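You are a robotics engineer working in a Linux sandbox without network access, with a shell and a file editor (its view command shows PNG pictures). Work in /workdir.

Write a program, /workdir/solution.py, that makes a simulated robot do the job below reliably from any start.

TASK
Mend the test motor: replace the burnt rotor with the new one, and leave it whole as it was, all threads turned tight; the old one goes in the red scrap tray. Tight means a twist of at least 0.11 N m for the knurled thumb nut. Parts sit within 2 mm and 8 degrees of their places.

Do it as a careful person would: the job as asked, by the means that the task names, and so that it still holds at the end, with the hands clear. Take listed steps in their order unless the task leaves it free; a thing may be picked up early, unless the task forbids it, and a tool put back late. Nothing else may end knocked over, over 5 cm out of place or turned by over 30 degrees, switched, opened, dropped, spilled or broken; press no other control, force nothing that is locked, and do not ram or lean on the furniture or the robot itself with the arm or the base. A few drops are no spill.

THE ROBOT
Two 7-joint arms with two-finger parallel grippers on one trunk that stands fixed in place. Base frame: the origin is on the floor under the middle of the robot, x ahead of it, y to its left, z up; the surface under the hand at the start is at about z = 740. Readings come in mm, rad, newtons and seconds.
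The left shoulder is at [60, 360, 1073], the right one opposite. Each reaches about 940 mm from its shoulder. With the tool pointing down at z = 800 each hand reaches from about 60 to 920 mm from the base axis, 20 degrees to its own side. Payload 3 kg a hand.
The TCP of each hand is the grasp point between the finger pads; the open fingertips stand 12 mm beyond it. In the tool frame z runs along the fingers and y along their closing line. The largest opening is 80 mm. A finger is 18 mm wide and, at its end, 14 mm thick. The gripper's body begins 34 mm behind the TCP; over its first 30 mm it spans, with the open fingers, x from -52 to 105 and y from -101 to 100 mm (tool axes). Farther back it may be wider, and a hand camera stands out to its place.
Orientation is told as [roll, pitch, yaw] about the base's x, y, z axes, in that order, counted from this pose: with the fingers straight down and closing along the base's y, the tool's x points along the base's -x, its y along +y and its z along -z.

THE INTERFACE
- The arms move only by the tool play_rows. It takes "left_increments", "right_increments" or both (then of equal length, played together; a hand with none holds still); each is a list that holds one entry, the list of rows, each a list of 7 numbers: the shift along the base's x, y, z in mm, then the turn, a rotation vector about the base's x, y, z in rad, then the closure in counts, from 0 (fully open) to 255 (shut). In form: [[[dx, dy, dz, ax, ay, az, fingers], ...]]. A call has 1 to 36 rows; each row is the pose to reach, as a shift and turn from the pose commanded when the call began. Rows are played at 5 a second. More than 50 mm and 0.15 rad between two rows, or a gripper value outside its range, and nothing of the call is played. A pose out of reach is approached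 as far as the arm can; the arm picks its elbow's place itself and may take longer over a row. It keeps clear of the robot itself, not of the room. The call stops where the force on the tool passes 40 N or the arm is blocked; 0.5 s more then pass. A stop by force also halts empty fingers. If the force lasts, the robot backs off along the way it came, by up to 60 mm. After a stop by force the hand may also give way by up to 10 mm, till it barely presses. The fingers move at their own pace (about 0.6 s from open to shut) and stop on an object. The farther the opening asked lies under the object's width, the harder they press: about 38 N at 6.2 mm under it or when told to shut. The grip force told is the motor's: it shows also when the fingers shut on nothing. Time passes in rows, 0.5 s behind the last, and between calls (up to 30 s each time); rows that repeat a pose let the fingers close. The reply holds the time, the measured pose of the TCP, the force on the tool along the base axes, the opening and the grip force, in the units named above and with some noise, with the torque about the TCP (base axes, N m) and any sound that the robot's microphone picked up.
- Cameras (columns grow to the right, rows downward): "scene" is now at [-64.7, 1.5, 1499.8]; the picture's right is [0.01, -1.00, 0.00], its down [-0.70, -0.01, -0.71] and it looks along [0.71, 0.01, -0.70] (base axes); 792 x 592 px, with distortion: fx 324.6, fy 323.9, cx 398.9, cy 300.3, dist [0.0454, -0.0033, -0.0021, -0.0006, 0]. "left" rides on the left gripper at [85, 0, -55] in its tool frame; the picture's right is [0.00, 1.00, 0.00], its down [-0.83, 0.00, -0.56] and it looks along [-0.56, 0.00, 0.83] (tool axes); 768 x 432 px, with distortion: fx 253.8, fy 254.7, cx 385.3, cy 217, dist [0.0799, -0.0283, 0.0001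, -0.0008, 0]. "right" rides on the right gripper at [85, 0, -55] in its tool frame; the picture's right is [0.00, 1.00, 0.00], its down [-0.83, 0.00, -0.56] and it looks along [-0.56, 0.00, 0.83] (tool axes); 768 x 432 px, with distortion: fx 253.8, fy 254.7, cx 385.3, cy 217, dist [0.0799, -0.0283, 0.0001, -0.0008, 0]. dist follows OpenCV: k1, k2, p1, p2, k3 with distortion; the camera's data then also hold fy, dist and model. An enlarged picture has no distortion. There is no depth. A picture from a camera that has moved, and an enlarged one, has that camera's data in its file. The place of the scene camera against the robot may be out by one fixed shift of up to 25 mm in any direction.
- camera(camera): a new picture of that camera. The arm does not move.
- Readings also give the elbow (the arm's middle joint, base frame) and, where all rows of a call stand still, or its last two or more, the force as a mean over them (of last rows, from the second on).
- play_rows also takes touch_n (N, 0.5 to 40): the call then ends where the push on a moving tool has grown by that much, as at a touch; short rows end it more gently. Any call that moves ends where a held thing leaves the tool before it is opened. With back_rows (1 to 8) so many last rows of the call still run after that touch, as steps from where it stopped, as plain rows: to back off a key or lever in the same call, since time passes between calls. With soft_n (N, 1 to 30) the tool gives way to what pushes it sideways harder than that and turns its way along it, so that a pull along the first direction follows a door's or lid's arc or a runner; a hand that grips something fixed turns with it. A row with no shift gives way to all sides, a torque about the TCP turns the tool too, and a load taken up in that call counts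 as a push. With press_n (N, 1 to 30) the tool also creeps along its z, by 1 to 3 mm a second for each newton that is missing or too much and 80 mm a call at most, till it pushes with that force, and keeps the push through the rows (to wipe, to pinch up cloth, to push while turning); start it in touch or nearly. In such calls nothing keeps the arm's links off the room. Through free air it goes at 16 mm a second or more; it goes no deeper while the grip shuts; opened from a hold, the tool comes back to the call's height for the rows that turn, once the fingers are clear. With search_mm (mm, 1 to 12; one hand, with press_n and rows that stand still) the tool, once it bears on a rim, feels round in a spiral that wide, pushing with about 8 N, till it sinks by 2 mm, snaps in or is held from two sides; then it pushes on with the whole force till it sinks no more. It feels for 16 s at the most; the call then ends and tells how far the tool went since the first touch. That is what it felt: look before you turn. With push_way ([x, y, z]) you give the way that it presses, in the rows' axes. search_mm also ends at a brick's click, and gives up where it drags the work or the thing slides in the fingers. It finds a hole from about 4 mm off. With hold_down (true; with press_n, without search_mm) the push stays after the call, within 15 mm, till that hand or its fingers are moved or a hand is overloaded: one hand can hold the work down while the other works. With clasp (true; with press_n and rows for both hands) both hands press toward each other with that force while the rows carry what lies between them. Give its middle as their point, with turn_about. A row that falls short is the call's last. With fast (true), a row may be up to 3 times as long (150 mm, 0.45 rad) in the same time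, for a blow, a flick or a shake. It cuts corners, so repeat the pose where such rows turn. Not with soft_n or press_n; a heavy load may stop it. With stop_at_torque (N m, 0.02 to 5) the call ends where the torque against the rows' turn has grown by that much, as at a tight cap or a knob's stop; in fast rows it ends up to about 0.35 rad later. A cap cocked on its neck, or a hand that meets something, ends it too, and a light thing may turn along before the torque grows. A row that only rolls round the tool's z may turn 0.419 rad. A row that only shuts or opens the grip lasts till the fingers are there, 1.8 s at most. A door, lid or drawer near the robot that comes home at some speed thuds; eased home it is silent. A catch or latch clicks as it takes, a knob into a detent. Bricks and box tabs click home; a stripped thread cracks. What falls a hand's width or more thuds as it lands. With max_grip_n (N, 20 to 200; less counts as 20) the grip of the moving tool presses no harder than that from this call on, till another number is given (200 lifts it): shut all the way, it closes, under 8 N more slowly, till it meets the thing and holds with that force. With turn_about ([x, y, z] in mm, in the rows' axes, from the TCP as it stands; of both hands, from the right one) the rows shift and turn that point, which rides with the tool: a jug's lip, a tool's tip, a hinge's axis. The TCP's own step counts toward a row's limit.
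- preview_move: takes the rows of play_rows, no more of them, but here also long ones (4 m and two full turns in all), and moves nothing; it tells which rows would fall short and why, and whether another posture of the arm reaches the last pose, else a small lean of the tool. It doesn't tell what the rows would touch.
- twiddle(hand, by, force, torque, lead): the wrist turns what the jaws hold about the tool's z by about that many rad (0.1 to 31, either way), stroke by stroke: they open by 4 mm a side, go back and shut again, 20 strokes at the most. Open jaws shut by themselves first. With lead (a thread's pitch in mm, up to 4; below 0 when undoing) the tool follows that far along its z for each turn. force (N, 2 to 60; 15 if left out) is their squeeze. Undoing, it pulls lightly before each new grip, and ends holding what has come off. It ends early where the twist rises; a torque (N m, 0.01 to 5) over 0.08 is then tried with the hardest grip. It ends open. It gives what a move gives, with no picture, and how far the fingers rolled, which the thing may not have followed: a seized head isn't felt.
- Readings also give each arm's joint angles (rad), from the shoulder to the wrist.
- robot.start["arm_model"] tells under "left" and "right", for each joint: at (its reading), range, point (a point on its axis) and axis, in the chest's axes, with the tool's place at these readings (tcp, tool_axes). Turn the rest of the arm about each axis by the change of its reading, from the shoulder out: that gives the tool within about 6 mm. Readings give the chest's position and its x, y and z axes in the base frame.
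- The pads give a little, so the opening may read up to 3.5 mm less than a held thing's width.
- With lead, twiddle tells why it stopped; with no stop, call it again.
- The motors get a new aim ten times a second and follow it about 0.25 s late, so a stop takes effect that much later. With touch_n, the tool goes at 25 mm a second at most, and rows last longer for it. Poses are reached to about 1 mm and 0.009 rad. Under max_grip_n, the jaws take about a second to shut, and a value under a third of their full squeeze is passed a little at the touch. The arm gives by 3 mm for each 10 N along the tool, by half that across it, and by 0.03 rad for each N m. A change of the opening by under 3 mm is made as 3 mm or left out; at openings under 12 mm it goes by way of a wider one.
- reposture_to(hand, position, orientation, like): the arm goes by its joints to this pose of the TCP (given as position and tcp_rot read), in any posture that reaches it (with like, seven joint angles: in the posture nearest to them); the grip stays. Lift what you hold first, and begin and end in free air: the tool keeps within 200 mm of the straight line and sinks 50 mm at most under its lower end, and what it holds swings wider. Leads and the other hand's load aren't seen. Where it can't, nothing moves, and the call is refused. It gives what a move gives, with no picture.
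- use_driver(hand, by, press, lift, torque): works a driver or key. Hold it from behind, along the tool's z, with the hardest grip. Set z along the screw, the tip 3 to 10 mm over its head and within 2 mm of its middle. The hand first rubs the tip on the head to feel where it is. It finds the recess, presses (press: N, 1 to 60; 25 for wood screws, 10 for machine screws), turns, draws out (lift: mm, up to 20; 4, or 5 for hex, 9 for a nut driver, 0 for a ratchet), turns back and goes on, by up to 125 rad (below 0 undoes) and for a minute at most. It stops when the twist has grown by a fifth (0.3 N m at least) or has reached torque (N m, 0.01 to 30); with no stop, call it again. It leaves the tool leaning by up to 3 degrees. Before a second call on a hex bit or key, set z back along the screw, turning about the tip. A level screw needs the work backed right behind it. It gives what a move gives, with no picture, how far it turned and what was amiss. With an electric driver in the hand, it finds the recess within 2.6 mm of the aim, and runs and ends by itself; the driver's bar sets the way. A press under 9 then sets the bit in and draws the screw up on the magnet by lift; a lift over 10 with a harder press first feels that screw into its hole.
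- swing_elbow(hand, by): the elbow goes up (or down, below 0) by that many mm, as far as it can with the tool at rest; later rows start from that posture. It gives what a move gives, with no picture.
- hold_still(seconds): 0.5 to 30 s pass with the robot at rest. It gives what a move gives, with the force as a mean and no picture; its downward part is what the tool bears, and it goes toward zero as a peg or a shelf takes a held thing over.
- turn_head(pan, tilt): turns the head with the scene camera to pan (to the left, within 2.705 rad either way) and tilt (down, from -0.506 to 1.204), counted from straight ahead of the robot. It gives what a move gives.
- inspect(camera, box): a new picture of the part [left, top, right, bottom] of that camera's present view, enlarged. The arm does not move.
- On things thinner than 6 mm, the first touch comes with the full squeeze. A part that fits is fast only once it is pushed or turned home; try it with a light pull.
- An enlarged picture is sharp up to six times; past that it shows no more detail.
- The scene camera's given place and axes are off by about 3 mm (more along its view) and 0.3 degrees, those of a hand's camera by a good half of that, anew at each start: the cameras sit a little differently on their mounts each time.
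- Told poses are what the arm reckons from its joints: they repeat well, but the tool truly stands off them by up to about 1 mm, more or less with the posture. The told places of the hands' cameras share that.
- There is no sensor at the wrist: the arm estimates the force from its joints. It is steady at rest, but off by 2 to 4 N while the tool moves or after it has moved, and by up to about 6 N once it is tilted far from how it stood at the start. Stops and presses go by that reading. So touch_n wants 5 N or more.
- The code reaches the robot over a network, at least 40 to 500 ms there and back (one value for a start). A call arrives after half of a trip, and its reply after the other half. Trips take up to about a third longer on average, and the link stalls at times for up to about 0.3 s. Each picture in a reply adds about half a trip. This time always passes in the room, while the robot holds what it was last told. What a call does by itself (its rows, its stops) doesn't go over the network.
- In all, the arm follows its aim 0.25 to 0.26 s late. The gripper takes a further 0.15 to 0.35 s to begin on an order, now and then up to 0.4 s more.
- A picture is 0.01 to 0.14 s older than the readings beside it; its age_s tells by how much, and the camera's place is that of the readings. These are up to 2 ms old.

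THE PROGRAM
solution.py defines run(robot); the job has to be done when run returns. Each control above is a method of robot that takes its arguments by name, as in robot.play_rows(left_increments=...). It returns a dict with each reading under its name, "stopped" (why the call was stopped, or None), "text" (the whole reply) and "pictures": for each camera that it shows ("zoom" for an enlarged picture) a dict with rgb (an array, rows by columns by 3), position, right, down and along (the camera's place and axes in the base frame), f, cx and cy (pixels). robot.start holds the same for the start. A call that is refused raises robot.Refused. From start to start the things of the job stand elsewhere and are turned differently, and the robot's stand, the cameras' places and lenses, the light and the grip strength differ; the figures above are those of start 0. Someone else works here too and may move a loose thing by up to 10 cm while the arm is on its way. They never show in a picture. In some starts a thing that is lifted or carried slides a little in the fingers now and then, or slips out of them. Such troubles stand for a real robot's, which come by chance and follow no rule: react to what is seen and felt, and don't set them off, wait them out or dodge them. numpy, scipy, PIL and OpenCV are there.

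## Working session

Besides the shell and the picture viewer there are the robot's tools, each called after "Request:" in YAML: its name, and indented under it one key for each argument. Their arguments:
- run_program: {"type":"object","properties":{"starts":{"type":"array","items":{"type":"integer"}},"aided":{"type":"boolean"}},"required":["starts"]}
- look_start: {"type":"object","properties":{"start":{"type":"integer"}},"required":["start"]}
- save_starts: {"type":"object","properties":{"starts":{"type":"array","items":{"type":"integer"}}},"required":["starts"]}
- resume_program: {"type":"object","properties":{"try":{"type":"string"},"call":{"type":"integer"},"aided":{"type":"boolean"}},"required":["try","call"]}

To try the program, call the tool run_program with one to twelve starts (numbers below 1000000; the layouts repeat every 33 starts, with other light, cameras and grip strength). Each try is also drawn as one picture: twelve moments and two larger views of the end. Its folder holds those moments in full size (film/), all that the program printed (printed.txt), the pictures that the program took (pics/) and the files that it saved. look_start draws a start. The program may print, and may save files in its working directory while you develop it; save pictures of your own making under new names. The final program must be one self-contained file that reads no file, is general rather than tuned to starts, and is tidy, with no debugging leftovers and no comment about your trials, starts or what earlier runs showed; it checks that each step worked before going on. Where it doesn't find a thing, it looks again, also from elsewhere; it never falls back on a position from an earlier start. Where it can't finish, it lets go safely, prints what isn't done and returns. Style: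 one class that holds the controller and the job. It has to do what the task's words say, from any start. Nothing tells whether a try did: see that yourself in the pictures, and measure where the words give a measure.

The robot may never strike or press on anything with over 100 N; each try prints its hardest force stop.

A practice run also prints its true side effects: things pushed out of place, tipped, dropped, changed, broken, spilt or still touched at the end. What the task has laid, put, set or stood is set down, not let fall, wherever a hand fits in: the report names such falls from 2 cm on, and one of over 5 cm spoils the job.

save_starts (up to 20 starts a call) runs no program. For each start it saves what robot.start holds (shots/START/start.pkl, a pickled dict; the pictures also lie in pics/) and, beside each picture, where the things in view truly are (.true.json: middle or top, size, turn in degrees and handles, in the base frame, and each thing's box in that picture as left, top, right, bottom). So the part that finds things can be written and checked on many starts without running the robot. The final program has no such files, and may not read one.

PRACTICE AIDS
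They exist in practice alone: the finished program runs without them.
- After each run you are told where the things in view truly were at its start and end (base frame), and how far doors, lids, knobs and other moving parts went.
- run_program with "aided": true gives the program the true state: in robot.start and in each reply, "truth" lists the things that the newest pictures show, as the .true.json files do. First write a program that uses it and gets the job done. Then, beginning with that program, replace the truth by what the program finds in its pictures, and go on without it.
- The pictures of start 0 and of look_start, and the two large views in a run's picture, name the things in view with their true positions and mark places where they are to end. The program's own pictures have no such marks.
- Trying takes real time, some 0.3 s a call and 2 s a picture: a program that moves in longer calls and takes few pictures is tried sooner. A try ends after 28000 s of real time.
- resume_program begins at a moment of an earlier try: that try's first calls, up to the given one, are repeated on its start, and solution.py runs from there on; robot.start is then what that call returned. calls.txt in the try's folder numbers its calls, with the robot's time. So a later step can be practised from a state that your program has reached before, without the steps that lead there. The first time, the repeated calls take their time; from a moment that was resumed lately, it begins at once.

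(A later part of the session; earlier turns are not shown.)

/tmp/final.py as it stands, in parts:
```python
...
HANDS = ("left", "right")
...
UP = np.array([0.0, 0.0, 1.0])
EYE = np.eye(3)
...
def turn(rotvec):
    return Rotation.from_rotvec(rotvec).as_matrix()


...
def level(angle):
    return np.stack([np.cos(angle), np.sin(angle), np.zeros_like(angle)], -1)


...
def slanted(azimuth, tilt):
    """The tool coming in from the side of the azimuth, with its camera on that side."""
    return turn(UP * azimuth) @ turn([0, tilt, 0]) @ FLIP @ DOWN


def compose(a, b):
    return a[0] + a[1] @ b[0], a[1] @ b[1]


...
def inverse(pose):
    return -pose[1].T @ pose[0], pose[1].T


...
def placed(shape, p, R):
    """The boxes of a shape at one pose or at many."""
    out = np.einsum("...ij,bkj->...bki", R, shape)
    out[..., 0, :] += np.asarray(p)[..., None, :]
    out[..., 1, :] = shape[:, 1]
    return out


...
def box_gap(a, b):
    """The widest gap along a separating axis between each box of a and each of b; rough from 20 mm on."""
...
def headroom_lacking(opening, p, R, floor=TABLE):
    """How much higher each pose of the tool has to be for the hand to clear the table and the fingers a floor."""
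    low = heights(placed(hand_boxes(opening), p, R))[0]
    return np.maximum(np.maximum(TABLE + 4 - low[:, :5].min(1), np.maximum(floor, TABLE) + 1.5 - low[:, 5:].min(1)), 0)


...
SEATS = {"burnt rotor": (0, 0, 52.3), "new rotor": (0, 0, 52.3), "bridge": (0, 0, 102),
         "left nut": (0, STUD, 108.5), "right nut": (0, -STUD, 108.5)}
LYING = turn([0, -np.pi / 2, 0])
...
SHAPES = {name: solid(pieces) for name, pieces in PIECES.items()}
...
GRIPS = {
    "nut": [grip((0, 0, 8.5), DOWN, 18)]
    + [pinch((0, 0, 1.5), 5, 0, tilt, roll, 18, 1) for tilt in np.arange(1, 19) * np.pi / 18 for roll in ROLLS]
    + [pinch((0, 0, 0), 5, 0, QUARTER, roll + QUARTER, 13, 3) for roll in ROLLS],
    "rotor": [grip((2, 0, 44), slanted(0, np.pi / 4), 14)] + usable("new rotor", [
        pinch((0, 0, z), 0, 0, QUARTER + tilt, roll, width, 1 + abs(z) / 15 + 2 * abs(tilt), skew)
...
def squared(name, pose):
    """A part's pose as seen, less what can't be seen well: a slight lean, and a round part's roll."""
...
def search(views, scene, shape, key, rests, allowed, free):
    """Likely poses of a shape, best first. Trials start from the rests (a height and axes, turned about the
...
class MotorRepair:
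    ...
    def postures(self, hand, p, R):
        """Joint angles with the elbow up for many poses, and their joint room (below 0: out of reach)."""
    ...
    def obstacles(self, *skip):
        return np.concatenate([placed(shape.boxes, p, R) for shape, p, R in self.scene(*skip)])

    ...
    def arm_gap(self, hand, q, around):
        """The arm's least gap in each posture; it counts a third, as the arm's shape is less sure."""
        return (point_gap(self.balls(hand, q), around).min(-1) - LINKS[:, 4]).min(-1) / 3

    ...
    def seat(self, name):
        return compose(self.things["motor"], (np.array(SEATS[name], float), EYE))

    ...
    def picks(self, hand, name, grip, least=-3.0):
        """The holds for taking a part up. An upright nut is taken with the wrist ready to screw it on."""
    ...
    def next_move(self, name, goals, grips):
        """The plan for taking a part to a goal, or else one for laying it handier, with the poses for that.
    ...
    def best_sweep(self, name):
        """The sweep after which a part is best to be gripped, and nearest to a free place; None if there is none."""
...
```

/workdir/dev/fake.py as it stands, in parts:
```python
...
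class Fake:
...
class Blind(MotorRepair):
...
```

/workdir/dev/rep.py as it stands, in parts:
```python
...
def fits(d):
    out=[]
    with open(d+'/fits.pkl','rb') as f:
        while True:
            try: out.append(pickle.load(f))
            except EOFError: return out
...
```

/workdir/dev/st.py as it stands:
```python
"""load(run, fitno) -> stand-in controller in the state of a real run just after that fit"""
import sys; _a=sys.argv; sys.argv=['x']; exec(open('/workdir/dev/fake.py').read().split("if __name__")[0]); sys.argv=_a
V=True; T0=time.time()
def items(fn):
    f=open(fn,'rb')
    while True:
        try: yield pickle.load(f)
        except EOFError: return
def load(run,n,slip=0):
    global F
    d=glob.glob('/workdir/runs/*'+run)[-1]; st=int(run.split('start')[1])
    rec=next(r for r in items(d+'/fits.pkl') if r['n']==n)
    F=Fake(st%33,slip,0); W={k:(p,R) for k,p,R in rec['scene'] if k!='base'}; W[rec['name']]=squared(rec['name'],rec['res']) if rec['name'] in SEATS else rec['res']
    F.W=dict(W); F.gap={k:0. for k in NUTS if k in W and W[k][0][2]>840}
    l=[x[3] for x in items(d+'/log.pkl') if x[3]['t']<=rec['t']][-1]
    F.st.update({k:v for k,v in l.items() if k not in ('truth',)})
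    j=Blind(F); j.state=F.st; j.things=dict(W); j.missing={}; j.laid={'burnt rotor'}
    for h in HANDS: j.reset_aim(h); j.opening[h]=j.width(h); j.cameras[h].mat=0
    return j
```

```bash
cd /workdir/dev; export OMP_NUM_THREADS=1; cat > far.py <<'E'
exec(open('/workdir/dev/st.py').read())
def setup(q=(921,-92),yaw=156,flip=1,st=209%33):
    global F
    F=Fake(st,0,0); W=F.W
    ax=level(np.radians(yaw+90))*flip
    W['new rotor']=squared('new rotor',(np.array([*q,754.])-ax*6,np.column_stack([UP,np.cross(ax,UP),ax])))
    W['bridge']=(np.array([810,-330,772.]),EYE); W['left nut']=(np.array([660,-180,746.5]),EYE); W['right nut']=(np.array([721,-329,746.5]),EYE)
    W['burnt rotor']=(W['tray'][0]+UP*17,LYING); F.gap={}
    j=Blind(F); j.things=dict(W); j.missing={}; j.laid={'burnt rotor'}; j.working='right'
    for h in HANDS: j.cameras[h].mat=0
    return j
if __name__=='__main__':
  for flip in (1,-1):
    j=setup(flip=flip); n='new rotor'; print(j.things['motor'][0], j.things['leaflet'][0], j.things[n][0], j.things[n][1][:,2])
    P=[(round(float(p.mark),1),h,round(g.cost,1)) for g in GRIPS['rotor'] for h in HANDS for p in j.picks(h,n,g)[:1]]
    print(len(P),sorted(P)[::-1][:10])
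    t=time.time(); p,sp=j.next_move(n,[j.seat(n)],GRIPS['rotor'][:1]); print(p.hand,p.mark,time.time()-t)
    t=time.time(); s=j.best_sweep(n); print(s and (s.shift,s.ease,s.mark),time.time()-t)
    # reach by tilt
    for tilt in (0,.2,.4,.6,.8,1.0):
        out=np.arctan2(*(j.things[n][0]-j.arms['right']['point'][0])[1::-1])
        Rs=np.array([slanted(out+np.pi,tilt)@turn(UP*r) for r in np.arange(8)*np.pi/4]); ps=np.tile(j.things[n][0],(8,1))
        q,room=j.postures('right',ps,Rs); print(tilt,room.round(2).tolist(),q[0].round(2).tolist(), np.round(j.arm_gap('right',q,j.obstacles(n)),1).tolist(), headroom_lacking(40,ps,Rs).round(0).tolist())
E
python3 far.py
```

```text
[720. -70. 740.] [ 567.9 -103.4  740. ] [923.4 -86.5 754. ] [-0.4 -0.9  0. ]
0 []
None -inf 7.7803308963775635
None 2.934354066848755
0 [-1.0, -1.0, -1.0, -1.0, -1.0, -1.0, -1.0, -1.0] [0.31, 1.54, 0.0, 0.55, -0.0, 1.73, -0.0] [-21.4, -24.9, -22.5, -25.1, -25.2, -22.5, -21.2, -21.4] [0.0, 0.0, 0.0, 0.0, 0.0, 0.0, 0.0, 0.0]
0.2 [-1.0, -1.0, -1.0, -1.0, -1.0, -1.0, -1.0, -1.0] [0.31, 1.75, 0.0, 0.55, -0.0, 1.34, 0.0] [-21.9, -24.3, -23.9, -22.1, -20.3, -23.9, -23.6, -21.6] [1.0, 5.0, 6.0, 5.0, 1.0, 5.0, 6.0, 5.0]
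0.4 [-1.0, -1.0, -1.0, -1.0, -1.0, -1.0, -1.0, -1.0] [0.31, 1.74, 0.0, 0.55, -0.0, 0.96, 0.0] [-22.6, -21.7, -17.7, -16.1, -16.0, -17.7, -21.8, -22.6] [2.0, 10.0, 12.0, 10.0, 2.0, 10.0, 12.0, 10.0]
0.6 [-1.0, -1.0, -1.0, -1.0, -1.0, -1.0, -1.0, -1.0] [0.31, 1.65, 0.0, 0.55, -0.0, 0.56, 0.0] [-19.0, -19.0, -19.0, -19.0, -19.1, -19.0, -19.0, -19.0] [21.0, 15.0, 19.0, 15.0, 2.0, 15.0, 19.0, 15.0]
0.8 [-1.0, -1.0, -1.0, -1.0, -1.0, -1.0, -1.0, -1.0] [0.31, 1.81, 0.0, 0.55, -0.0, 0.37, 0.0] [-25.0, -24.9, -24.9, -20.9, -14.7, -21.5, -25.0, -25.0] [42.0, 31.0, 39.0, 30.0, 2.0, 30.0, 39.0, 31.0]
1.0 [-1.0, -1.0, -1.0, -1.0, -1.0, -1.0, -1.0, -1.0] [0.3, 1.6, 0.0, 0.85, -0.08, -0.12, 0.07] [-21.2, -20.9, -19.3, -27.0, -26.3, -22.8, -26.1, -26.3] [60.0, 47.0, 57.0, 46.0, 9.0, 46.0, 57.0, 47.0]
[720. -70. 740.] [ 567.9 -103.4  740. ] [918.6 -97.5 754. ] [ 0.4  0.9 -0. ]
0 []
None -inf 7.846395015716553
None 2.9110605716705322
0 [-1.0, -1.0, -1.0, -1.0, -1.0, -1.0, -1.0, -1.0] [0.3, 1.67, 0.0, 0.55, -0.0, 1.77, -0.0] [-19.8, -20.4, -20.4, -20.0, -20.0, -20.4, -20.3, -19.8] [0.0, 0.0, 0.0, 0.0, 0.0, 0.0, 0.0, 0.0]
0.2 [-1.0, -1.0, -1.0, -1.0, -1.0, -1.0, -1.0, -1.0] [0.3, 1.69, 0.0, 0.55, -0.0, 1.25, 0.0] [-18.9, -18.9, -18.9, -18.9, -18.9, -18.9, -18.9, -18.9] [1.0, 5.0, 6.0, 5.0, 1.0, 5.0, 6.0, 5.0]
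0.4 [-1.0, -1.0, -1.0, -1.0, -1.0, -1.0, -1.0, -1.0] [0.3, 1.51, 0.0, 0.85, -0.0, 0.77, 0.0] [-19.9, -19.9, -19.9, -19.9, -19.9, -19.9, -19.9, -19.9] [2.0, 10.0, 12.0, 10.0, 2.0, 10.0, 12.0, 10.0]
0.6 [-1.0, -1.0, -1.0, -1.0, -1.0, -1.0, -1.0, -1.0] [0.3, 1.43, 0.0, 0.85, -0.0, 0.37, 0.0] [-10.4, -9.2, -8.3, -19.9, -21.0, -19.9, -8.4, -9.6] [21.0, 15.0, 19.0, 15.0, 2.0, 15.0, 19.0, 15.0]
0.8 [-1.0, -1.0, -1.0, -1.0, -1.0, -1.0, -1.0, -1.0] [0.3, 1.47, 0.0, 0.85, -0.0, 0.08, 0.0] [-14.6, -20.6, -22.0, -25.3, -22.2, -21.0, -22.1, -19.8] [42.0, 31.0, 39.0, 30.0, 2.0, 30.0, 39.0, 31.0]
1.0 [-1.0, -1.0, -1.0, -1.0, -1.0, -1.0, -1.0, -1.0] [0.31, 1.74, 0.0, 0.55, 0.1, -0.02, -0.09] [-21.5, -23.3, -21.9, -22.4, -25.1, -23.9, -18.7, -20.2] [60.0, 47.0, 57.0, 46.0, 9.0, 46.0, 57.0, 47.0]
```

```bash
cd /workdir/dev; export OMP_NUM_THREADS=1; cat trk.py; cat > mv.py <<'E'
import glob,pickle,numpy as np,re,os
def items(fn):
    f=open(fn,'rb')
    while True:
        try: yield pickle.load(f)
        except Exception: return
n=0
for d in sorted(glob.glob('/workdir/runs/0[234]*')):
    if not os.path.exists(d+'/log.txt') or not os.path.exists(d+'/fits.pkl'): continue
    L=open(d+'/log.txt').read()
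    if 'install new rotor' not in L: continue
    n+=1
    pre=L.split('install new rotor')[1]
    m=re.search(r'TROUBLE the new rotor is not where',pre); s=re.search(r'TROUBLE the new rotor has slipped',pre)
    T=[]
    for r in items(d+'/fits.pkl'):
        if r['name']=='new rotor' and r['truth']:
            c=np.array(r['truth']['centre'])
            if c[2]>760 and T and c[2]>770: break
            if not T or np.linalg.norm(c-T[-1][1])>15: T.append((r['t'],c,r['truth']['yaw']))
            if len(T)>1: break
    if len(T)>1 and m:
        a,b=T[0][1],T[1][1]; sh=lambda c:min(np.hypot(c[0]-60,c[1]-s) for s in(360,-360))
        print(d[-13:],'t',T[1][0],a[:2].round(),b[:2].round(),'d %.0f'%np.linalg.norm(a-b),'yaw',T[0][2],T[1][2],'reach %.0f %.0f'%(sh(a),sh(b)))
print(n)
E
python3 mv.py; sed -n 112,140p ../runs/041_start209/calls.txt | tr '\n' ';'
```

```text
import sys,glob,pickle,re
def items(fn):
    f=open(fn,'rb')
    while True:
        try: yield pickle.load(f)
        except EOFError: return
d=glob.glob('/workdir/runs/*'+sys.argv[1])[-1]; last=None; who={}
for line in open(d+'/log.txt'):
    m=re.match(r'  #(\d+) [\d.]+ (\S+) ',line)
    if m: who[int(m[1])]=m[2]
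for n,c,k,l in items(d+'/log.pkl'):
    T=[(t['centre'],t.get('yaw'),t.get('tilt')) for t in l.get('truth',[]) if 'centre' in t and sys.argv[2] in t['name']]
    if T and T!=last: print(n,l['t'],who.get(n),T); last=T
s/027_start32 t 325.1 [789.  98.] [914. 136.] d 131 yaw -62.0 98.0 reach 775 883
/031_start103 t 305.7 [ 640. -121.] [ 670. -118.] d 30 yaw -108.0 -105.0 reach 627 656
/031_start109 t 334.9 [ 886. -131.] [ 869. -181.] d 53 yaw 108.0 117.0 reach 857 829
/037_start144 t 282.3 [ 869. -163.] [ 891. -257.] d 97 yaw -8.0 -163.0 reach 833 837
/037_start152 t 304.4 [764.  50.] [728.  41.] d 37 yaw -75.0 124.0 reach 769 740
/038_start147 t 299.5 [707.  85.] [684. 117.] d 39 yaw 175.0 5.0 reach 703 670
/038_start161 t 306.2 [ 700. -262.] [ 675. -222.] d 47 yaw -90.0 -133.0 reach 647 630
114
112 281.0 s play_rows;113 282.5 s play_rows;114 282.7 s inspect;115 285.3 s play_rows;116 285.5 s camera;117 288.9 s play_rows;118 289.0 s camera;119 292.6 s swing_elbow;120 295.9 s play_rows;121 296.1 s inspect;122 306.2 s play_rows;123 306.4 s inspect;124 308.3 s play_rows;125 309.5 s swing_elbow;126 312.6 s play_rows;127 312.8 s camera;128 314.6 s play_rows;129 314.8 s camera;130 318.7 s swing_elbow;131 320.7 s play_rows;132 320.9 s inspect;133 340.3 s play_rows;134 340.5 s camera;135 342.3 s play_rows;136 342.5 s camera;137 347.2 s play_rows;138 347.4 s inspect;139 366.8 s play_rows;140 367.0 s camera;
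```

```bash
cd /workdir/dev; export OMP_NUM_THREADS=1; cat > mvs.py <<'E'
exec(open('/workdir/dev/st.py').read()); V=False
import io,contextlib
par=int(_a[1]); out=[]
for st in range(par,33,2):
    rng=np.random.default_rng(st); k=0
    while k<8:
        F=Fake(st,0,0); n='new rotor'; p,R=F.W[n]; R=turn(UP*rng.uniform(-np.pi,np.pi))@R; q=p+level(rng.uniform(0,6.3))*rng.uniform(30,100)
        W={a:b for a,b in F.W.items() if a not in SEATS}
        if box_gap(placed(SHAPES[n].boxes,q,R),np.concatenate([placed(SHAPES[a].boxes,*v) for a,v in W.items() if a!='table'])).min()<8: continue
        if compose(inverse(W['leaflet']),(q,R))[0][0]<0: continue
        k+=1
        j=Blind(F); j.things=dict(W); j.things[n]=(q,R); j.missing={}
        best=-9
        for g in GRIPS['rotor']:
            for h in HANDS:
                if best<2: best=max([best]+[x.mark for x in j.picks(h,n,g,max(best,-3))])
        if best<0.5:
            s=j.best_sweep(n)
            reach=min(np.hypot(q[0]-60,q[1]-y) for y in (360,-360))
            print(st,q[:2].round(),'axis',R[:2,2].round(1),'reach %.0f'%reach,'leaf %.0f'%compose(inverse(W['leaflet']),(q,R))[0][0],'best %.1f'%best,'sweep',s and round(s.ease,1),flush=True)
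            out.append((st,n,q,R))
pickle.dump(out,open('/tmp/mvs%d.pkl'%par,'wb'))
E
(python3 mvs.py 0 > /tmp/m0.txt 2>&1 & python3 mvs.py 1 > /tmp/m1.txt 2>&1; wait); cat /tmp/m0.txt /tmp/m1.txt
```

```text
10 [903. -48.] axis [-1. -0.] reach 899 leaf 279 best -9.0 sweep -3.0
10 [931. -68.] axis [-1.   0.1] reach 918 leaf 306 best -9.0 sweep None
12 [939. -96.] axis [ 0.8 -0.6] reach 918 leaf 317 best -9.0 sweep None
12 [ 938. -156.] axis [0.9 0.5] reach 901 leaf 320 best -9.0 sweep -3.0
12 [ 952. -199.] axis [0.5 0.9] reach 906 leaf 338 best -9.0 sweep None
12 [ 940. -185.] axis [-0.3  1. ] reach 897 leaf 325 best -9.0 sweep -3.0
16 [651. -48.] axis [-0.1 -1. ] reach 668 leaf 29 best 0.4 sweep 6
20 [689.   6.] axis [-0.4  0.9] reach 721 leaf 38 best -1.7 sweep 5.4
20 [849.  16.] axis [-0.4 -0.9] reach 860 leaf 198 best -9.0 sweep -3.0
20 [834.  18.] axis [ 1.  -0.2] reach 846 leaf 184 best -9.0 sweep -0.3
32 [834.  76.] axis [0.8 0.6] reach 824 leaf 159 best -2.3 sweep 5.9
32 [861.  74.] axis [-0.1 -1. ] reach 851 leaf 186 best 0.0 sweep 6
32 [869.  90.] axis [ 0.2 -1. ] reach 853 leaf 193 best -9.0 sweep 6
9 [860.  38.] axis [-0.4 -0.9] reach 862 leaf 257 best -9.0 sweep 6
11 [940. -93.] axis [-0.1 -1. ] reach 920 leaf 372 best -9.0 sweep None
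11 [949. -99.] axis [ 0.2 -1. ] reach 927 leaf 381 best -9.0 sweep None
13 [899.  40.] axis [-0.8  0.6] reach 898 leaf 288 best -9.0 sweep -3.0
13 [908.  -3.] axis [-0.1 -1. ] reach 920 leaf 303 best -9.0 sweep None
13 [881. -12.] axis [ 0.8 -0.6] reach 892 leaf 278 best -9.0 sweep -3.0
15 [684. 124.] axis [-0.5  0.9] reach 667 leaf 39 best -1.6 sweep 4.5
15 [679.  95.] axis [-0.5  0.9] reach 673 leaf 32 best -9.0 sweep 6
15 [684.  12.] axis [ 0.5 -0.9] reach 714 leaf 33 best -2.6 sweep -1.1
17 [901. -53.] axis [-1.   0.2] reach 895 leaf 289 best -9.0 sweep -3.0
17 [882. -56.] axis [-0.1 -1. ] reach 876 leaf 271 best -9.0 sweep -3.0
19 [874.  -7.] axis [-1.  -0.1] reach 887 leaf 241 best -9.0 sweep 4.5
19 [885. -11.] axis [1.  0.1] reach 895 leaf 252 best -9.0 sweep None
19 [859.  -1.] axis [-0. -1.] reach 876 leaf 227 best -9.0 sweep 6
19 [862.  41.] axis [-0.6 -0.8] reach 863 leaf 233 best -9.0 sweep 6
19 [883. -57.] axis [-0.9 -0.3] reach 877 leaf 247 best -9.0 sweep 6
25 [ 962. -156.] axis [-0.1  1. ] reach 925 leaf 353 best -9.0 sweep None
25 [ 960. -156.] axis [-1.   0.2] reach 923 leaf 351 best -9.0 sweep None
25 [ 928. -250.] axis [-0.5  0.9] reach 875 leaf 322 best -9.0 sweep 6
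```

Request:
run_program:
  starts: [212,213,214,215,216,217,218,219,220,221,222,223]

```text
start 212: the program ran to its end; ended at 709 s after 331 calls; force stops 0; side effects: none; picture: runs/042_start212/film.png
truly, at the start (base frame, mm): motor frame middle [720.0, 30.0, 798.0], turned 90.0 degrees; field stator middle [720.0, 30.0, 793.0], turned 90.0 degrees; new rotor middle [786.0, 83.0, 757.0], turned -96.0 degrees; bearing bridge middle [720.0, 30.0, 827.0], turned 90.0 degrees; knurled thumb nut middle [720.0, -3.0, 848.0], turned 90.0 degrees; knurled thumb nut middle [720.0, 63.0, 848.0], turned 90.0 degrees; burnt rotor middle [720.0, 30.0, 798.0], turned 90.0 degrees; red scrap tray top [720.0, 255.0, 743.0], turned 90.0 degrees; leaflet middle [487.0, 13.0, 873.0], turned 93.0 degrees; rotor holder middle [720.0, -150.0, 748.0], turned 90.0 degrees; red scrap tray middle [720.0, 255.0, 760.0], turned 90.0 degrees
truly, at the end (base frame, mm): motor frame middle [720.0, 30.0, 798.0], turned 89.0 degrees; field stator middle [721.0, 30.0, 793.0], turned 89.0 degrees; new rotor middle [720.0, 29.0, 798.0], turned -16.0 degrees; bearing bridge middle [719.0, 29.0, 827.0], turned 89.0 degrees; knurled thumb nut middle [720.0, -3.0, 848.0], turned -68.0 degrees; knurled thumb nut middle [720.0, 63.0, 848.0], turned 151.0 degrees; burnt rotor middle [729.0, 252.0, 758.0], turned 1.0 degrees; red scrap tray top [720.0, 255.0, 743.0], turned 90.0 degrees; red scrap tray middle [720.0, 255.0, 760.0], turned 90.0 degrees
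Trouble: the burnt rotor has slipped from the fingers
The motor is mended.

start 213: the program ran to its end; ended at 798 s after 349 calls; force stops 0; side effects: none; picture: runs/042_start213/film.png
truly, at the start (base frame, mm): motor frame middle [770.0, 30.0, 798.0], turned 90.0 degrees; field stator middle [770.0, 30.0, 793.0], turned 90.0 degrees; new rotor middle [707.0, 85.0, 754.0], turned 175.0 degrees; bearing bridge middle [770.0, 30.0, 827.0], turned 90.0 degrees; knurled thumb nut middle [770.0, -3.0, 848.0], turned 90.0 degrees; knurled thumb nut middle [770.0, 63.0, 848.0], turned 90.0 degrees; burnt rotor middle [770.0, 30.0, 798.0], turned 90.0 degrees; red scrap tray top [770.0, 255.0, 743.0], turned 90.0 degrees; leaflet middle [553.0, 42.0, 873.0], turned 93.0 degrees; rotor holder middle [770.0, -150.0, 748.0], turned 90.0 degrees; red scrap tray middle [770.0, 255.0, 760.0], turned 90.0 degrees
truly, at the end (base frame, mm): motor frame middle [770.0, 30.0, 798.0], turned 90.0 degrees; field stator middle [771.0, 30.0, 793.0], turned 90.0 degrees; new rotor middle [770.0, 30.0, 798.0], turned -2.0 degrees; bearing bridge middle [769.0, 30.0, 827.0], turned 89.0 degrees; knurled thumb nut middle [770.0, -3.0, 848.0], turned -54.0 degrees; knurled thumb nut middle [770.0, 63.0, 848.0], turned -151.0 degrees; burnt rotor middle [778.0, 255.0, 758.0], turned 1.0 degrees; red scrap tray top [770.0, 255.0, 743.0], turned 90.0 degrees; red scrap tray middle [770.0, 255.0, 760.0], turned 90.0 degrees
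Trouble: the new rotor has slipped from the fingers
Trouble: the new rotor has slipped from the fingers
The motor is mended.

start 214: the program ran to its end; ended at 792 s after 314 calls; force stops 0; side effects: none; picture: runs/042_start214/film.png
truly, at the start (base frame, mm): motor frame middle [770.0, -20.0, 798.0], turned 90.0 degrees; field stator middle [770.0, -20.0, 793.0], turned 90.0 degrees; new rotor middle [690.0, 46.0, 754.0], turned 118.0 degrees; bearing bridge middle [770.0, -20.0, 827.0], turned 90.0 degrees; knurled thumb nut middle [770.0, -53.0, 848.0], turned 90.0 degrees; knurled thumb nut middle [770.0, 13.0, 848.0], turned 90.0 degrees; burnt rotor middle [770.0, -20.0, 798.0], turned 90.0 degrees; red scrap tray top [770.0, 205.0, 743.0], turned 90.0 degrees; leaflet middle [526.0, -20.0, 873.0], turned 90.0 degrees; rotor holder middle [770.0, -200.0, 748.0], turned 90.0 degrees; red scrap tray middle [770.0, 205.0, 760.0], turned 90.0 degrees
truly, at the end (base frame, mm): motor frame middle [770.0, -20.0, 798.0], turned 89.0 degrees; field stator middle [770.0, -20.0, 793.0], turned 89.0 degrees; new rotor middle [770.0, -20.0, 798.0], turned 1.0 degrees; bearing bridge middle [770.0, -20.0, 827.0], turned 89.0 degrees; knurled thumb nut middle [770.0, -53.0, 848.0], turned -35.0 degrees; knurled thumb nut middle [770.0, 13.0, 848.0], turned -177.0 degrees; burnt rotor middle [767.0, 204.0, 758.0], turned -180.0 degrees; red scrap tray top [770.0, 205.0, 743.0], turned 90.0 degrees; red scrap tray middle [770.0, 205.0, 760.0], turned 90.0 degrees; rotor holder middle [770.0, -200.0, 748.0], turned 90.0 degrees
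Trouble: the right nut has slipped from the fingers
The motor is mended.

start 215: the program ran to its end; ended at 719 s after 330 calls; force stops 0; side effects: none; picture: runs/042_start215/film.png
truly, at the start (base frame, mm): motor frame middle [720.0, -120.0, 798.0], turned 90.0 degrees; field stator middle [720.0, -120.0, 793.0], turned 90.0 degrees; new rotor middle [817.0, -57.0, 754.0], turned 51.0 degrees; bearing bridge middle [720.0, -120.0, 827.0], turned 90.0 degrees; knurled thumb nut middle [720.0, -153.0, 848.0], turned 90.0 degrees; knurled thumb nut middle [720.0, -87.0, 848.0], turned 90.0 degrees; burnt rotor middle [720.0, -120.0, 798.0], turned 90.0 degrees; red scrap tray top [720.0, 105.0, 743.0], turned 90.0 degrees; leaflet middle [494.0, -199.0, 873.0], turned 83.0 degrees; red scrap tray middle [720.0, 105.0, 760.0], turned 90.0 degrees; rotor holder middle [720.0, -300.0, 748.0], turned 90.0 degrees
truly, at the end (base frame, mm): motor frame middle [720.0, -120.0, 798.0], turned 89.0 degrees; field stator middle [720.0, -120.0, 793.0], turned 89.0 degrees; new rotor middle [720.0, -120.0, 798.0], turned -154.0 degrees; bearing bridge middle [720.0, -120.0, 827.0], turned 89.0 degrees; knurled thumb nut middle [720.0, -153.0, 848.0], turned -50.0 degrees; knurled thumb nut middle [720.0, -87.0, 848.0], turned -154.0 degrees; burnt rotor middle [714.0, 105.0, 758.0], turned 30.0 degrees; red scrap tray top [720.0, 105.0, 743.0], turned 90.0 degrees; leaflet middle [494.0, -199.0, 873.0], turned 83.0 degrees; rotor holder middle [720.0, -300.0, 748.0], turned 90.0 degrees
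Trouble: the new rotor could not be gripped
The motor is mended.

start 216: the program ran to its end; ended at 753 s after 365 calls; force stops 0; side effects: none; picture: runs/042_start216/film.png
truly, at the start (base frame, mm): motor frame middle [770.0, 30.0, 798.0], turned 90.0 degrees; field stator middle [770.0, 30.0, 793.0], turned 90.0 degrees; new rotor middle [675.0, -178.0, 754.0], turned 146.0 degrees; bearing bridge middle [770.0, 30.0, 827.0], turned 90.0 degrees; knurled thumb nut middle [770.0, -3.0, 848.0], turned 90.0 degrees; knurled thumb nut middle [770.0, 63.0, 848.0], turned 90.0 degrees; burnt rotor middle [770.0, 30.0, 798.0], turned 90.0 degrees; red scrap tray top [770.0, 255.0, 743.0], turned 90.0 degrees; leaflet middle [549.0, 128.0, 873.0], turned 82.0 degrees; rotor holder middle [770.0, -150.0, 748.0], turned 90.0 degrees; red scrap tray middle [770.0, 255.0, 760.0], turned 90.0 degrees
truly, at the end (base frame, mm): motor frame middle [770.0, 30.0, 798.0], turned 89.0 degrees; field stator middle [770.0, 29.0, 793.0], turned 89.0 degrees; new rotor middle [770.0, 30.0, 798.0], turned 168.0 degrees; bearing bridge middle [770.0, 30.0, 827.0], turned 89.0 degrees; knurled thumb nut middle [770.0, -3.0, 848.0], turned -109.0 degrees; knurled thumb nut middle [770.0, 63.0, 848.0], turned -140.0 degrees; burnt rotor middle [771.0, 254.0, 758.0], turned 0.0 degrees; red scrap tray top [770.0, 255.0, 743.0], turned 90.0 degrees; leaflet middle [549.0, 128.0, 873.0], turned 82.0 degrees; red scrap tray middle [770.0, 255.0, 760.0], turned 90.0 degrees
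The motor is mended.

start 217: the program ran to its end; ended at 772 s after 329 calls; force stops 0; side effects: none; picture: runs/042_start217/film.png
truly, at the start (base frame, mm): motor frame middle [720.0, 30.0, 798.0], turned 90.0 degrees; field stator middle [720.0, 30.0, 793.0], turned 90.0 degrees; new rotor middle [825.0, 11.0, 754.0], turned -53.0 degrees; bearing bridge middle [720.0, 30.0, 827.0], turned 90.0 degrees; knurled thumb nut middle [720.0, -3.0, 848.0], turned 90.0 degrees; knurled thumb nut middle [720.0, 63.0, 848.0], turned 90.0 degrees; burnt rotor middle [720.0, 30.0, 798.0], turned 90.0 degrees; red scrap tray top [720.0, 255.0, 743.0], turned 90.0 degrees; leaflet middle [540.0, -67.0, 873.0], turned 94.0 degrees; rotor holder middle [720.0, -150.0, 748.0], turned 90.0 degrees; red scrap tray middle [720.0, 255.0, 760.0], turned 90.0 degrees
truly, at the end (base frame, mm): motor frame middle [720.0, 30.0, 798.0], turned 89.0 degrees; field stator middle [720.0, 29.0, 793.0], turned 89.0 degrees; new rotor middle [720.0, 29.0, 798.0], turned -30.0 degrees; bearing bridge middle [720.0, 29.0, 827.0], turned 89.0 degrees; knurled thumb nut middle [720.0, -3.0, 848.0], turned -48.0 degrees; knurled thumb nut middle [720.0, 63.0, 848.0], turned 176.0 degrees; burnt rotor middle [726.0, 255.0, 758.0], turned -1.0 degrees; red scrap tray top [720.0, 255.0, 743.0], turned 90.0 degrees; red scrap tray middle [720.0, 255.0, 760.0], turned 90.0 degrees
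Trouble: the bridge has slipped from the fingers
The motor is mended.

start 218: the program ran to its end; ended at 757 s after 334 calls; force stops 0; side effects: none; picture: runs/042_start218/film.png
truly, at the start (base frame, mm): motor frame middle [770.0, -70.0, 798.0], turned 90.0 degrees; field stator middle [770.0, -70.0, 793.0], turned 90.0 degrees; new rotor middle [764.0, 50.0, 754.0], turned -75.0 degrees; bearing bridge middle [770.0, -70.0, 827.0], turned 90.0 degrees; knurled thumb nut middle [770.0, -103.0, 848.0], turned 90.0 degrees; knurled thumb nut middle [770.0, -37.0, 848.0], turned 90.0 degrees; burnt rotor middle [770.0, -70.0, 798.0], turned 90.0 degrees; red scrap tray top [770.0, 155.0, 743.0], turned 90.0 degrees; leaflet middle [553.0, 5.0, 873.0], turned 98.0 degrees; red scrap tray middle [770.0, 155.0, 760.0], turned 90.0 degrees; rotor holder middle [770.0, -250.0, 748.0], turned 90.0 degrees
truly, at the end (base frame, mm): motor frame middle [770.0, -70.0, 798.0], turned 89.0 degrees; field stator middle [770.0, -70.0, 793.0], turned 88.0 degrees; new rotor middle [770.0, -70.0, 798.0], turned -34.0 degrees; bearing bridge middle [770.0, -70.0, 827.0], turned 89.0 degrees; knurled thumb nut middle [770.0, -103.0, 848.0], turned -45.0 degrees; knurled thumb nut middle [770.0, -37.0, 848.0], turned -150.0 degrees; burnt rotor middle [775.0, 154.0, 758.0], turned -1.0 degrees; red scrap tray top [770.0, 155.0, 743.0], turned 90.0 degrees; rotor holder middle [770.0, -250.0, 748.0], turned 90.0 degrees
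Trouble: the left nut has slipped from the fingers
Trouble: the bridge has slipped from the fingers
The motor is mended.

start 219: the program ran to its end; ended at 651 s after 307 calls; force stops 0; side effects: none; picture: runs/042_start219/film.png
truly, at the start (base frame, mm): motor frame middle [720.0, -120.0, 798.0], turned 90.0 degrees; field stator middle [720.0, -120.0, 793.0], turned 90.0 degrees; new rotor middle [635.0, -120.0, 754.0], turned 27.0 degrees; bearing bridge middle [720.0, -120.0, 827.0], turned 90.0 degrees; knurled thumb nut middle [720.0, -153.0, 848.0], turned 90.0 degrees; knurled thumb nut middle [720.0, -87.0, 848.0], turned 90.0 degrees; burnt rotor middle [720.0, -120.0, 798.0], turned 90.0 degrees; red scrap tray top [720.0, 105.0, 743.0], turned 90.0 degrees; leaflet middle [484.0, -116.0, 873.0], turned 90.0 degrees; red scrap tray middle [720.0, 105.0, 760.0], turned 90.0 degrees; rotor holder middle [720.0, -300.0, 748.0], turned 90.0 degrees
truly, at the end (base frame, mm): motor frame middle [720.0, -120.0, 798.0], turned 89.0 degrees; field stator middle [721.0, -120.0, 793.0], turned 89.0 degrees; new rotor middle [720.0, -120.0, 798.0], turned -176.0 degrees; bearing bridge middle [719.0, -120.0, 827.0], turned 89.0 degrees; knurled thumb nut middle [720.0, -153.0, 848.0], turned -49.0 degrees; knurled thumb nut middle [720.0, -87.0, 848.0], turned -150.0 degrees; burnt rotor middle [713.0, 124.0, 758.0], turned -61.0 degrees; red scrap tray top [720.0, 105.0, 743.0], turned 90.0 degrees; rotor holder middle [720.0, -300.0, 748.0], turned 90.0 degrees; leaflet middle [484.0, -116.0, 873.0], turned 90.0 degrees
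The motor is mended.

start 220: the program ran to its end; ended at 671 s after 315 calls; force stops 0; side effects: none; picture: runs/042_start220/film.png
truly, at the start (base frame, mm): motor frame middle [720.0, 80.0, 798.0], turned 90.0 degrees; field stator middle [720.0, 80.0, 793.0], turned 90.0 degrees; new rotor middle [651.0, 16.0, 754.0], turned 173.0 degrees; bearing bridge middle [720.0, 80.0, 827.0], turned 90.0 degrees; knurled thumb nut middle [720.0, 47.0, 848.0], turned 90.0 degrees; knurled thumb nut middle [720.0, 113.0, 848.0], turned 90.0 degrees; burnt rotor middle [720.0, 80.0, 798.0], turned 90.0 degrees; red scrap tray top [720.0, 305.0, 743.0], turned 90.0 degrees; rotor holder middle [720.0, -100.0, 748.0], turned 90.0 degrees; leaflet middle [510.0, 38.0, 873.0], turned 89.0 degrees; red scrap tray middle [720.0, 305.0, 760.0], turned 90.0 degrees
truly, at the end (base frame, mm): motor frame middle [720.0, 80.0, 798.0], turned 89.0 degrees; field stator middle [720.0, 80.0, 793.0], turned 88.0 degrees; new rotor middle [720.0, 80.0, 798.0], turned 153.0 degrees; bearing bridge middle [719.0, 80.0, 827.0], turned 89.0 degrees; knurled thumb nut middle [720.0, 47.0, 848.0], turned -44.0 degrees; knurled thumb nut middle [720.0, 113.0, 848.0], turned 168.0 degrees; burnt rotor middle [719.0, 305.0, 758.0], turned 179.0 degrees; red scrap tray top [720.0, 305.0, 743.0], turned 90.0 degrees; red scrap tray middle [720.0, 305.0, 760.0], turned 90.0 degrees
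The motor is mended.

start 221: the program ran to its end; ended at 688 s after 328 calls; force stops 0; side effects: none; picture: runs/042_start221/film.png
truly, at the start (base frame, mm): motor frame middle [720.0, -20.0, 798.0], turned 90.0 degrees; field stator middle [720.0, -20.0, 793.0], turned 90.0 degrees; new rotor middle [643.0, -132.0, 754.0], turned -77.0 degrees; bearing bridge middle [720.0, -20.0, 827.0], turned 90.0 degrees; knurled thumb nut middle [720.0, -53.0, 848.0], turned 90.0 degrees; knurled thumb nut middle [720.0, 13.0, 848.0], turned 90.0 degrees; burnt rotor middle [720.0, -20.0, 798.0], turned 90.0 degrees; red scrap tray top [720.0, 205.0, 743.0], turned 90.0 degrees; red scrap tray middle [720.0, 205.0, 760.0], turned 90.0 degrees; leaflet middle [482.0, -30.0, 873.0], turned 90.0 degrees; rotor holder middle [720.0, -200.0, 748.0], turned 90.0 degrees
truly, at the end (base frame, mm): motor frame middle [720.0, -20.0, 798.0], turned 89.0 degrees; field stator middle [720.0, -20.0, 793.0], turned 89.0 degrees; new rotor middle [720.0, -20.0, 798.0], turned -163.0 degrees; bearing bridge middle [720.0, -20.0, 827.0], turned 90.0 degrees; knurled thumb nut middle [720.0, -53.0, 848.0], turned -40.0 degrees; knurled thumb nut middle [720.0, 13.0, 848.0], turned -129.0 degrees; burnt rotor middle [715.0, 216.0, 758.0], turned 113.0 degrees; red scrap tray top [720.0, 205.0, 743.0], turned 90.0 degrees; red scrap tray middle [720.0, 205.0, 760.0], turned 90.0 degrees; rotor holder middle [720.0, -200.0, 748.0], turned 90.0 degrees
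Trouble: the burnt rotor has slipped from the fingers
The motor is mended.

start 222: the program ran to its end; ended at 699 s after 313 calls; force stops 0; side effects: none; picture: runs/042_start222/film.png
truly, at the start (base frame, mm): motor frame middle [720.0, 80.0, 798.0], turned 90.0 degrees; field stator middle [720.0, 80.0, 793.0], turned 90.0 degrees; new rotor middle [618.0, -128.0, 754.0], turned -104.0 degrees; bearing bridge middle [720.0, 80.0, 827.0], turned 90.0 degrees; knurled thumb nut middle [720.0, 47.0, 848.0], turned 90.0 degrees; knurled thumb nut middle [720.0, 113.0, 848.0], turned 90.0 degrees; burnt rotor middle [720.0, 80.0, 798.0], turned 90.0 degrees; red scrap tray top [720.0, 305.0, 743.0], turned 90.0 degrees; leaflet middle [496.0, 169.0, 873.0], turned 85.0 degrees; red scrap tray middle [720.0, 305.0, 760.0], turned 90.0 degrees; rotor holder middle [720.0, -100.0, 748.0], turned 90.0 degrees
truly, at the end (base frame, mm): motor frame middle [720.0, 80.0, 798.0], turned 89.0 degrees; field stator middle [720.0, 80.0, 793.0], turned 89.0 degrees; new rotor middle [720.0, 80.0, 798.0], turned 12.0 degrees; bearing bridge middle [720.0, 80.0, 827.0], turned 89.0 degrees; knurled thumb nut middle [720.0, 47.0, 848.0], turned -53.0 degrees; knurled thumb nut middle [720.0, 113.0, 848.0], turned -162.0 degrees; burnt rotor middle [721.0, 303.0, 758.0], turned 0.0 degrees; red scrap tray top [720.0, 305.0, 743.0], turned 90.0 degrees; red scrap tray middle [720.0, 305.0, 760.0], turned 90.0 degrees; leaflet middle [496.0, 169.0, 873.0], turned 85.0 degrees
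The motor is mended.

start 223: the program ran to its end; ended at 664 s after 307 calls; force stops 0; side effects: none; picture: runs/042_start223/film.png
truly, at the start (base frame, mm): motor frame middle [720.0, -20.0, 798.0], turned 90.0 degrees; field stator middle [720.0, -20.0, 793.0], turned 90.0 degrees; new rotor middle [912.0, -160.0, 754.0], turned -52.0 degrees; bearing bridge middle [720.0, -20.0, 827.0], turned 90.0 degrees; knurled thumb nut middle [720.0, -53.0, 848.0], turned 90.0 degrees; knurled thumb nut middle [720.0, 13.0, 848.0], turned 90.0 degrees; burnt rotor middle [720.0, -20.0, 798.0], turned 90.0 degrees; red scrap tray top [720.0, 205.0, 743.0], turned 90.0 degrees; leaflet middle [513.0, -143.0, 873.0], turned 88.0 degrees; rotor holder middle [720.0, -200.0, 748.0], turned 90.0 degrees; red scrap tray middle [720.0, 205.0, 760.0], turned 90.0 degrees
truly, at the end (base frame, mm): motor frame middle [720.0, -20.0, 798.0], turned 90.0 degrees; field stator middle [721.0, -20.0, 793.0], turned 89.0 degrees; new rotor middle [720.0, -20.0, 798.0], turned -174.0 degrees; bearing bridge middle [720.0, -20.0, 827.0], turned 90.0 degrees; knurled thumb nut middle [720.0, -53.0, 848.0], turned -63.0 degrees; knurled thumb nut middle [720.0, 13.0, 848.0], turned 86.0 degrees; burnt rotor middle [715.0, 204.0, 758.0], turned 179.0 degrees; red scrap tray top [720.0, 205.0, 743.0], turned 90.0 degrees; leaflet middle [513.0, -143.0, 873.0], turned 88.0 degrees; red scrap tray middle [720.0, 205.0, 760.0], turned 90.0 degrees; rotor holder middle [720.0, -200.0, 748.0], turned 90.0 degrees
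Trouble: the burnt rotor has slipped from the fingers
The motor is mended.
```

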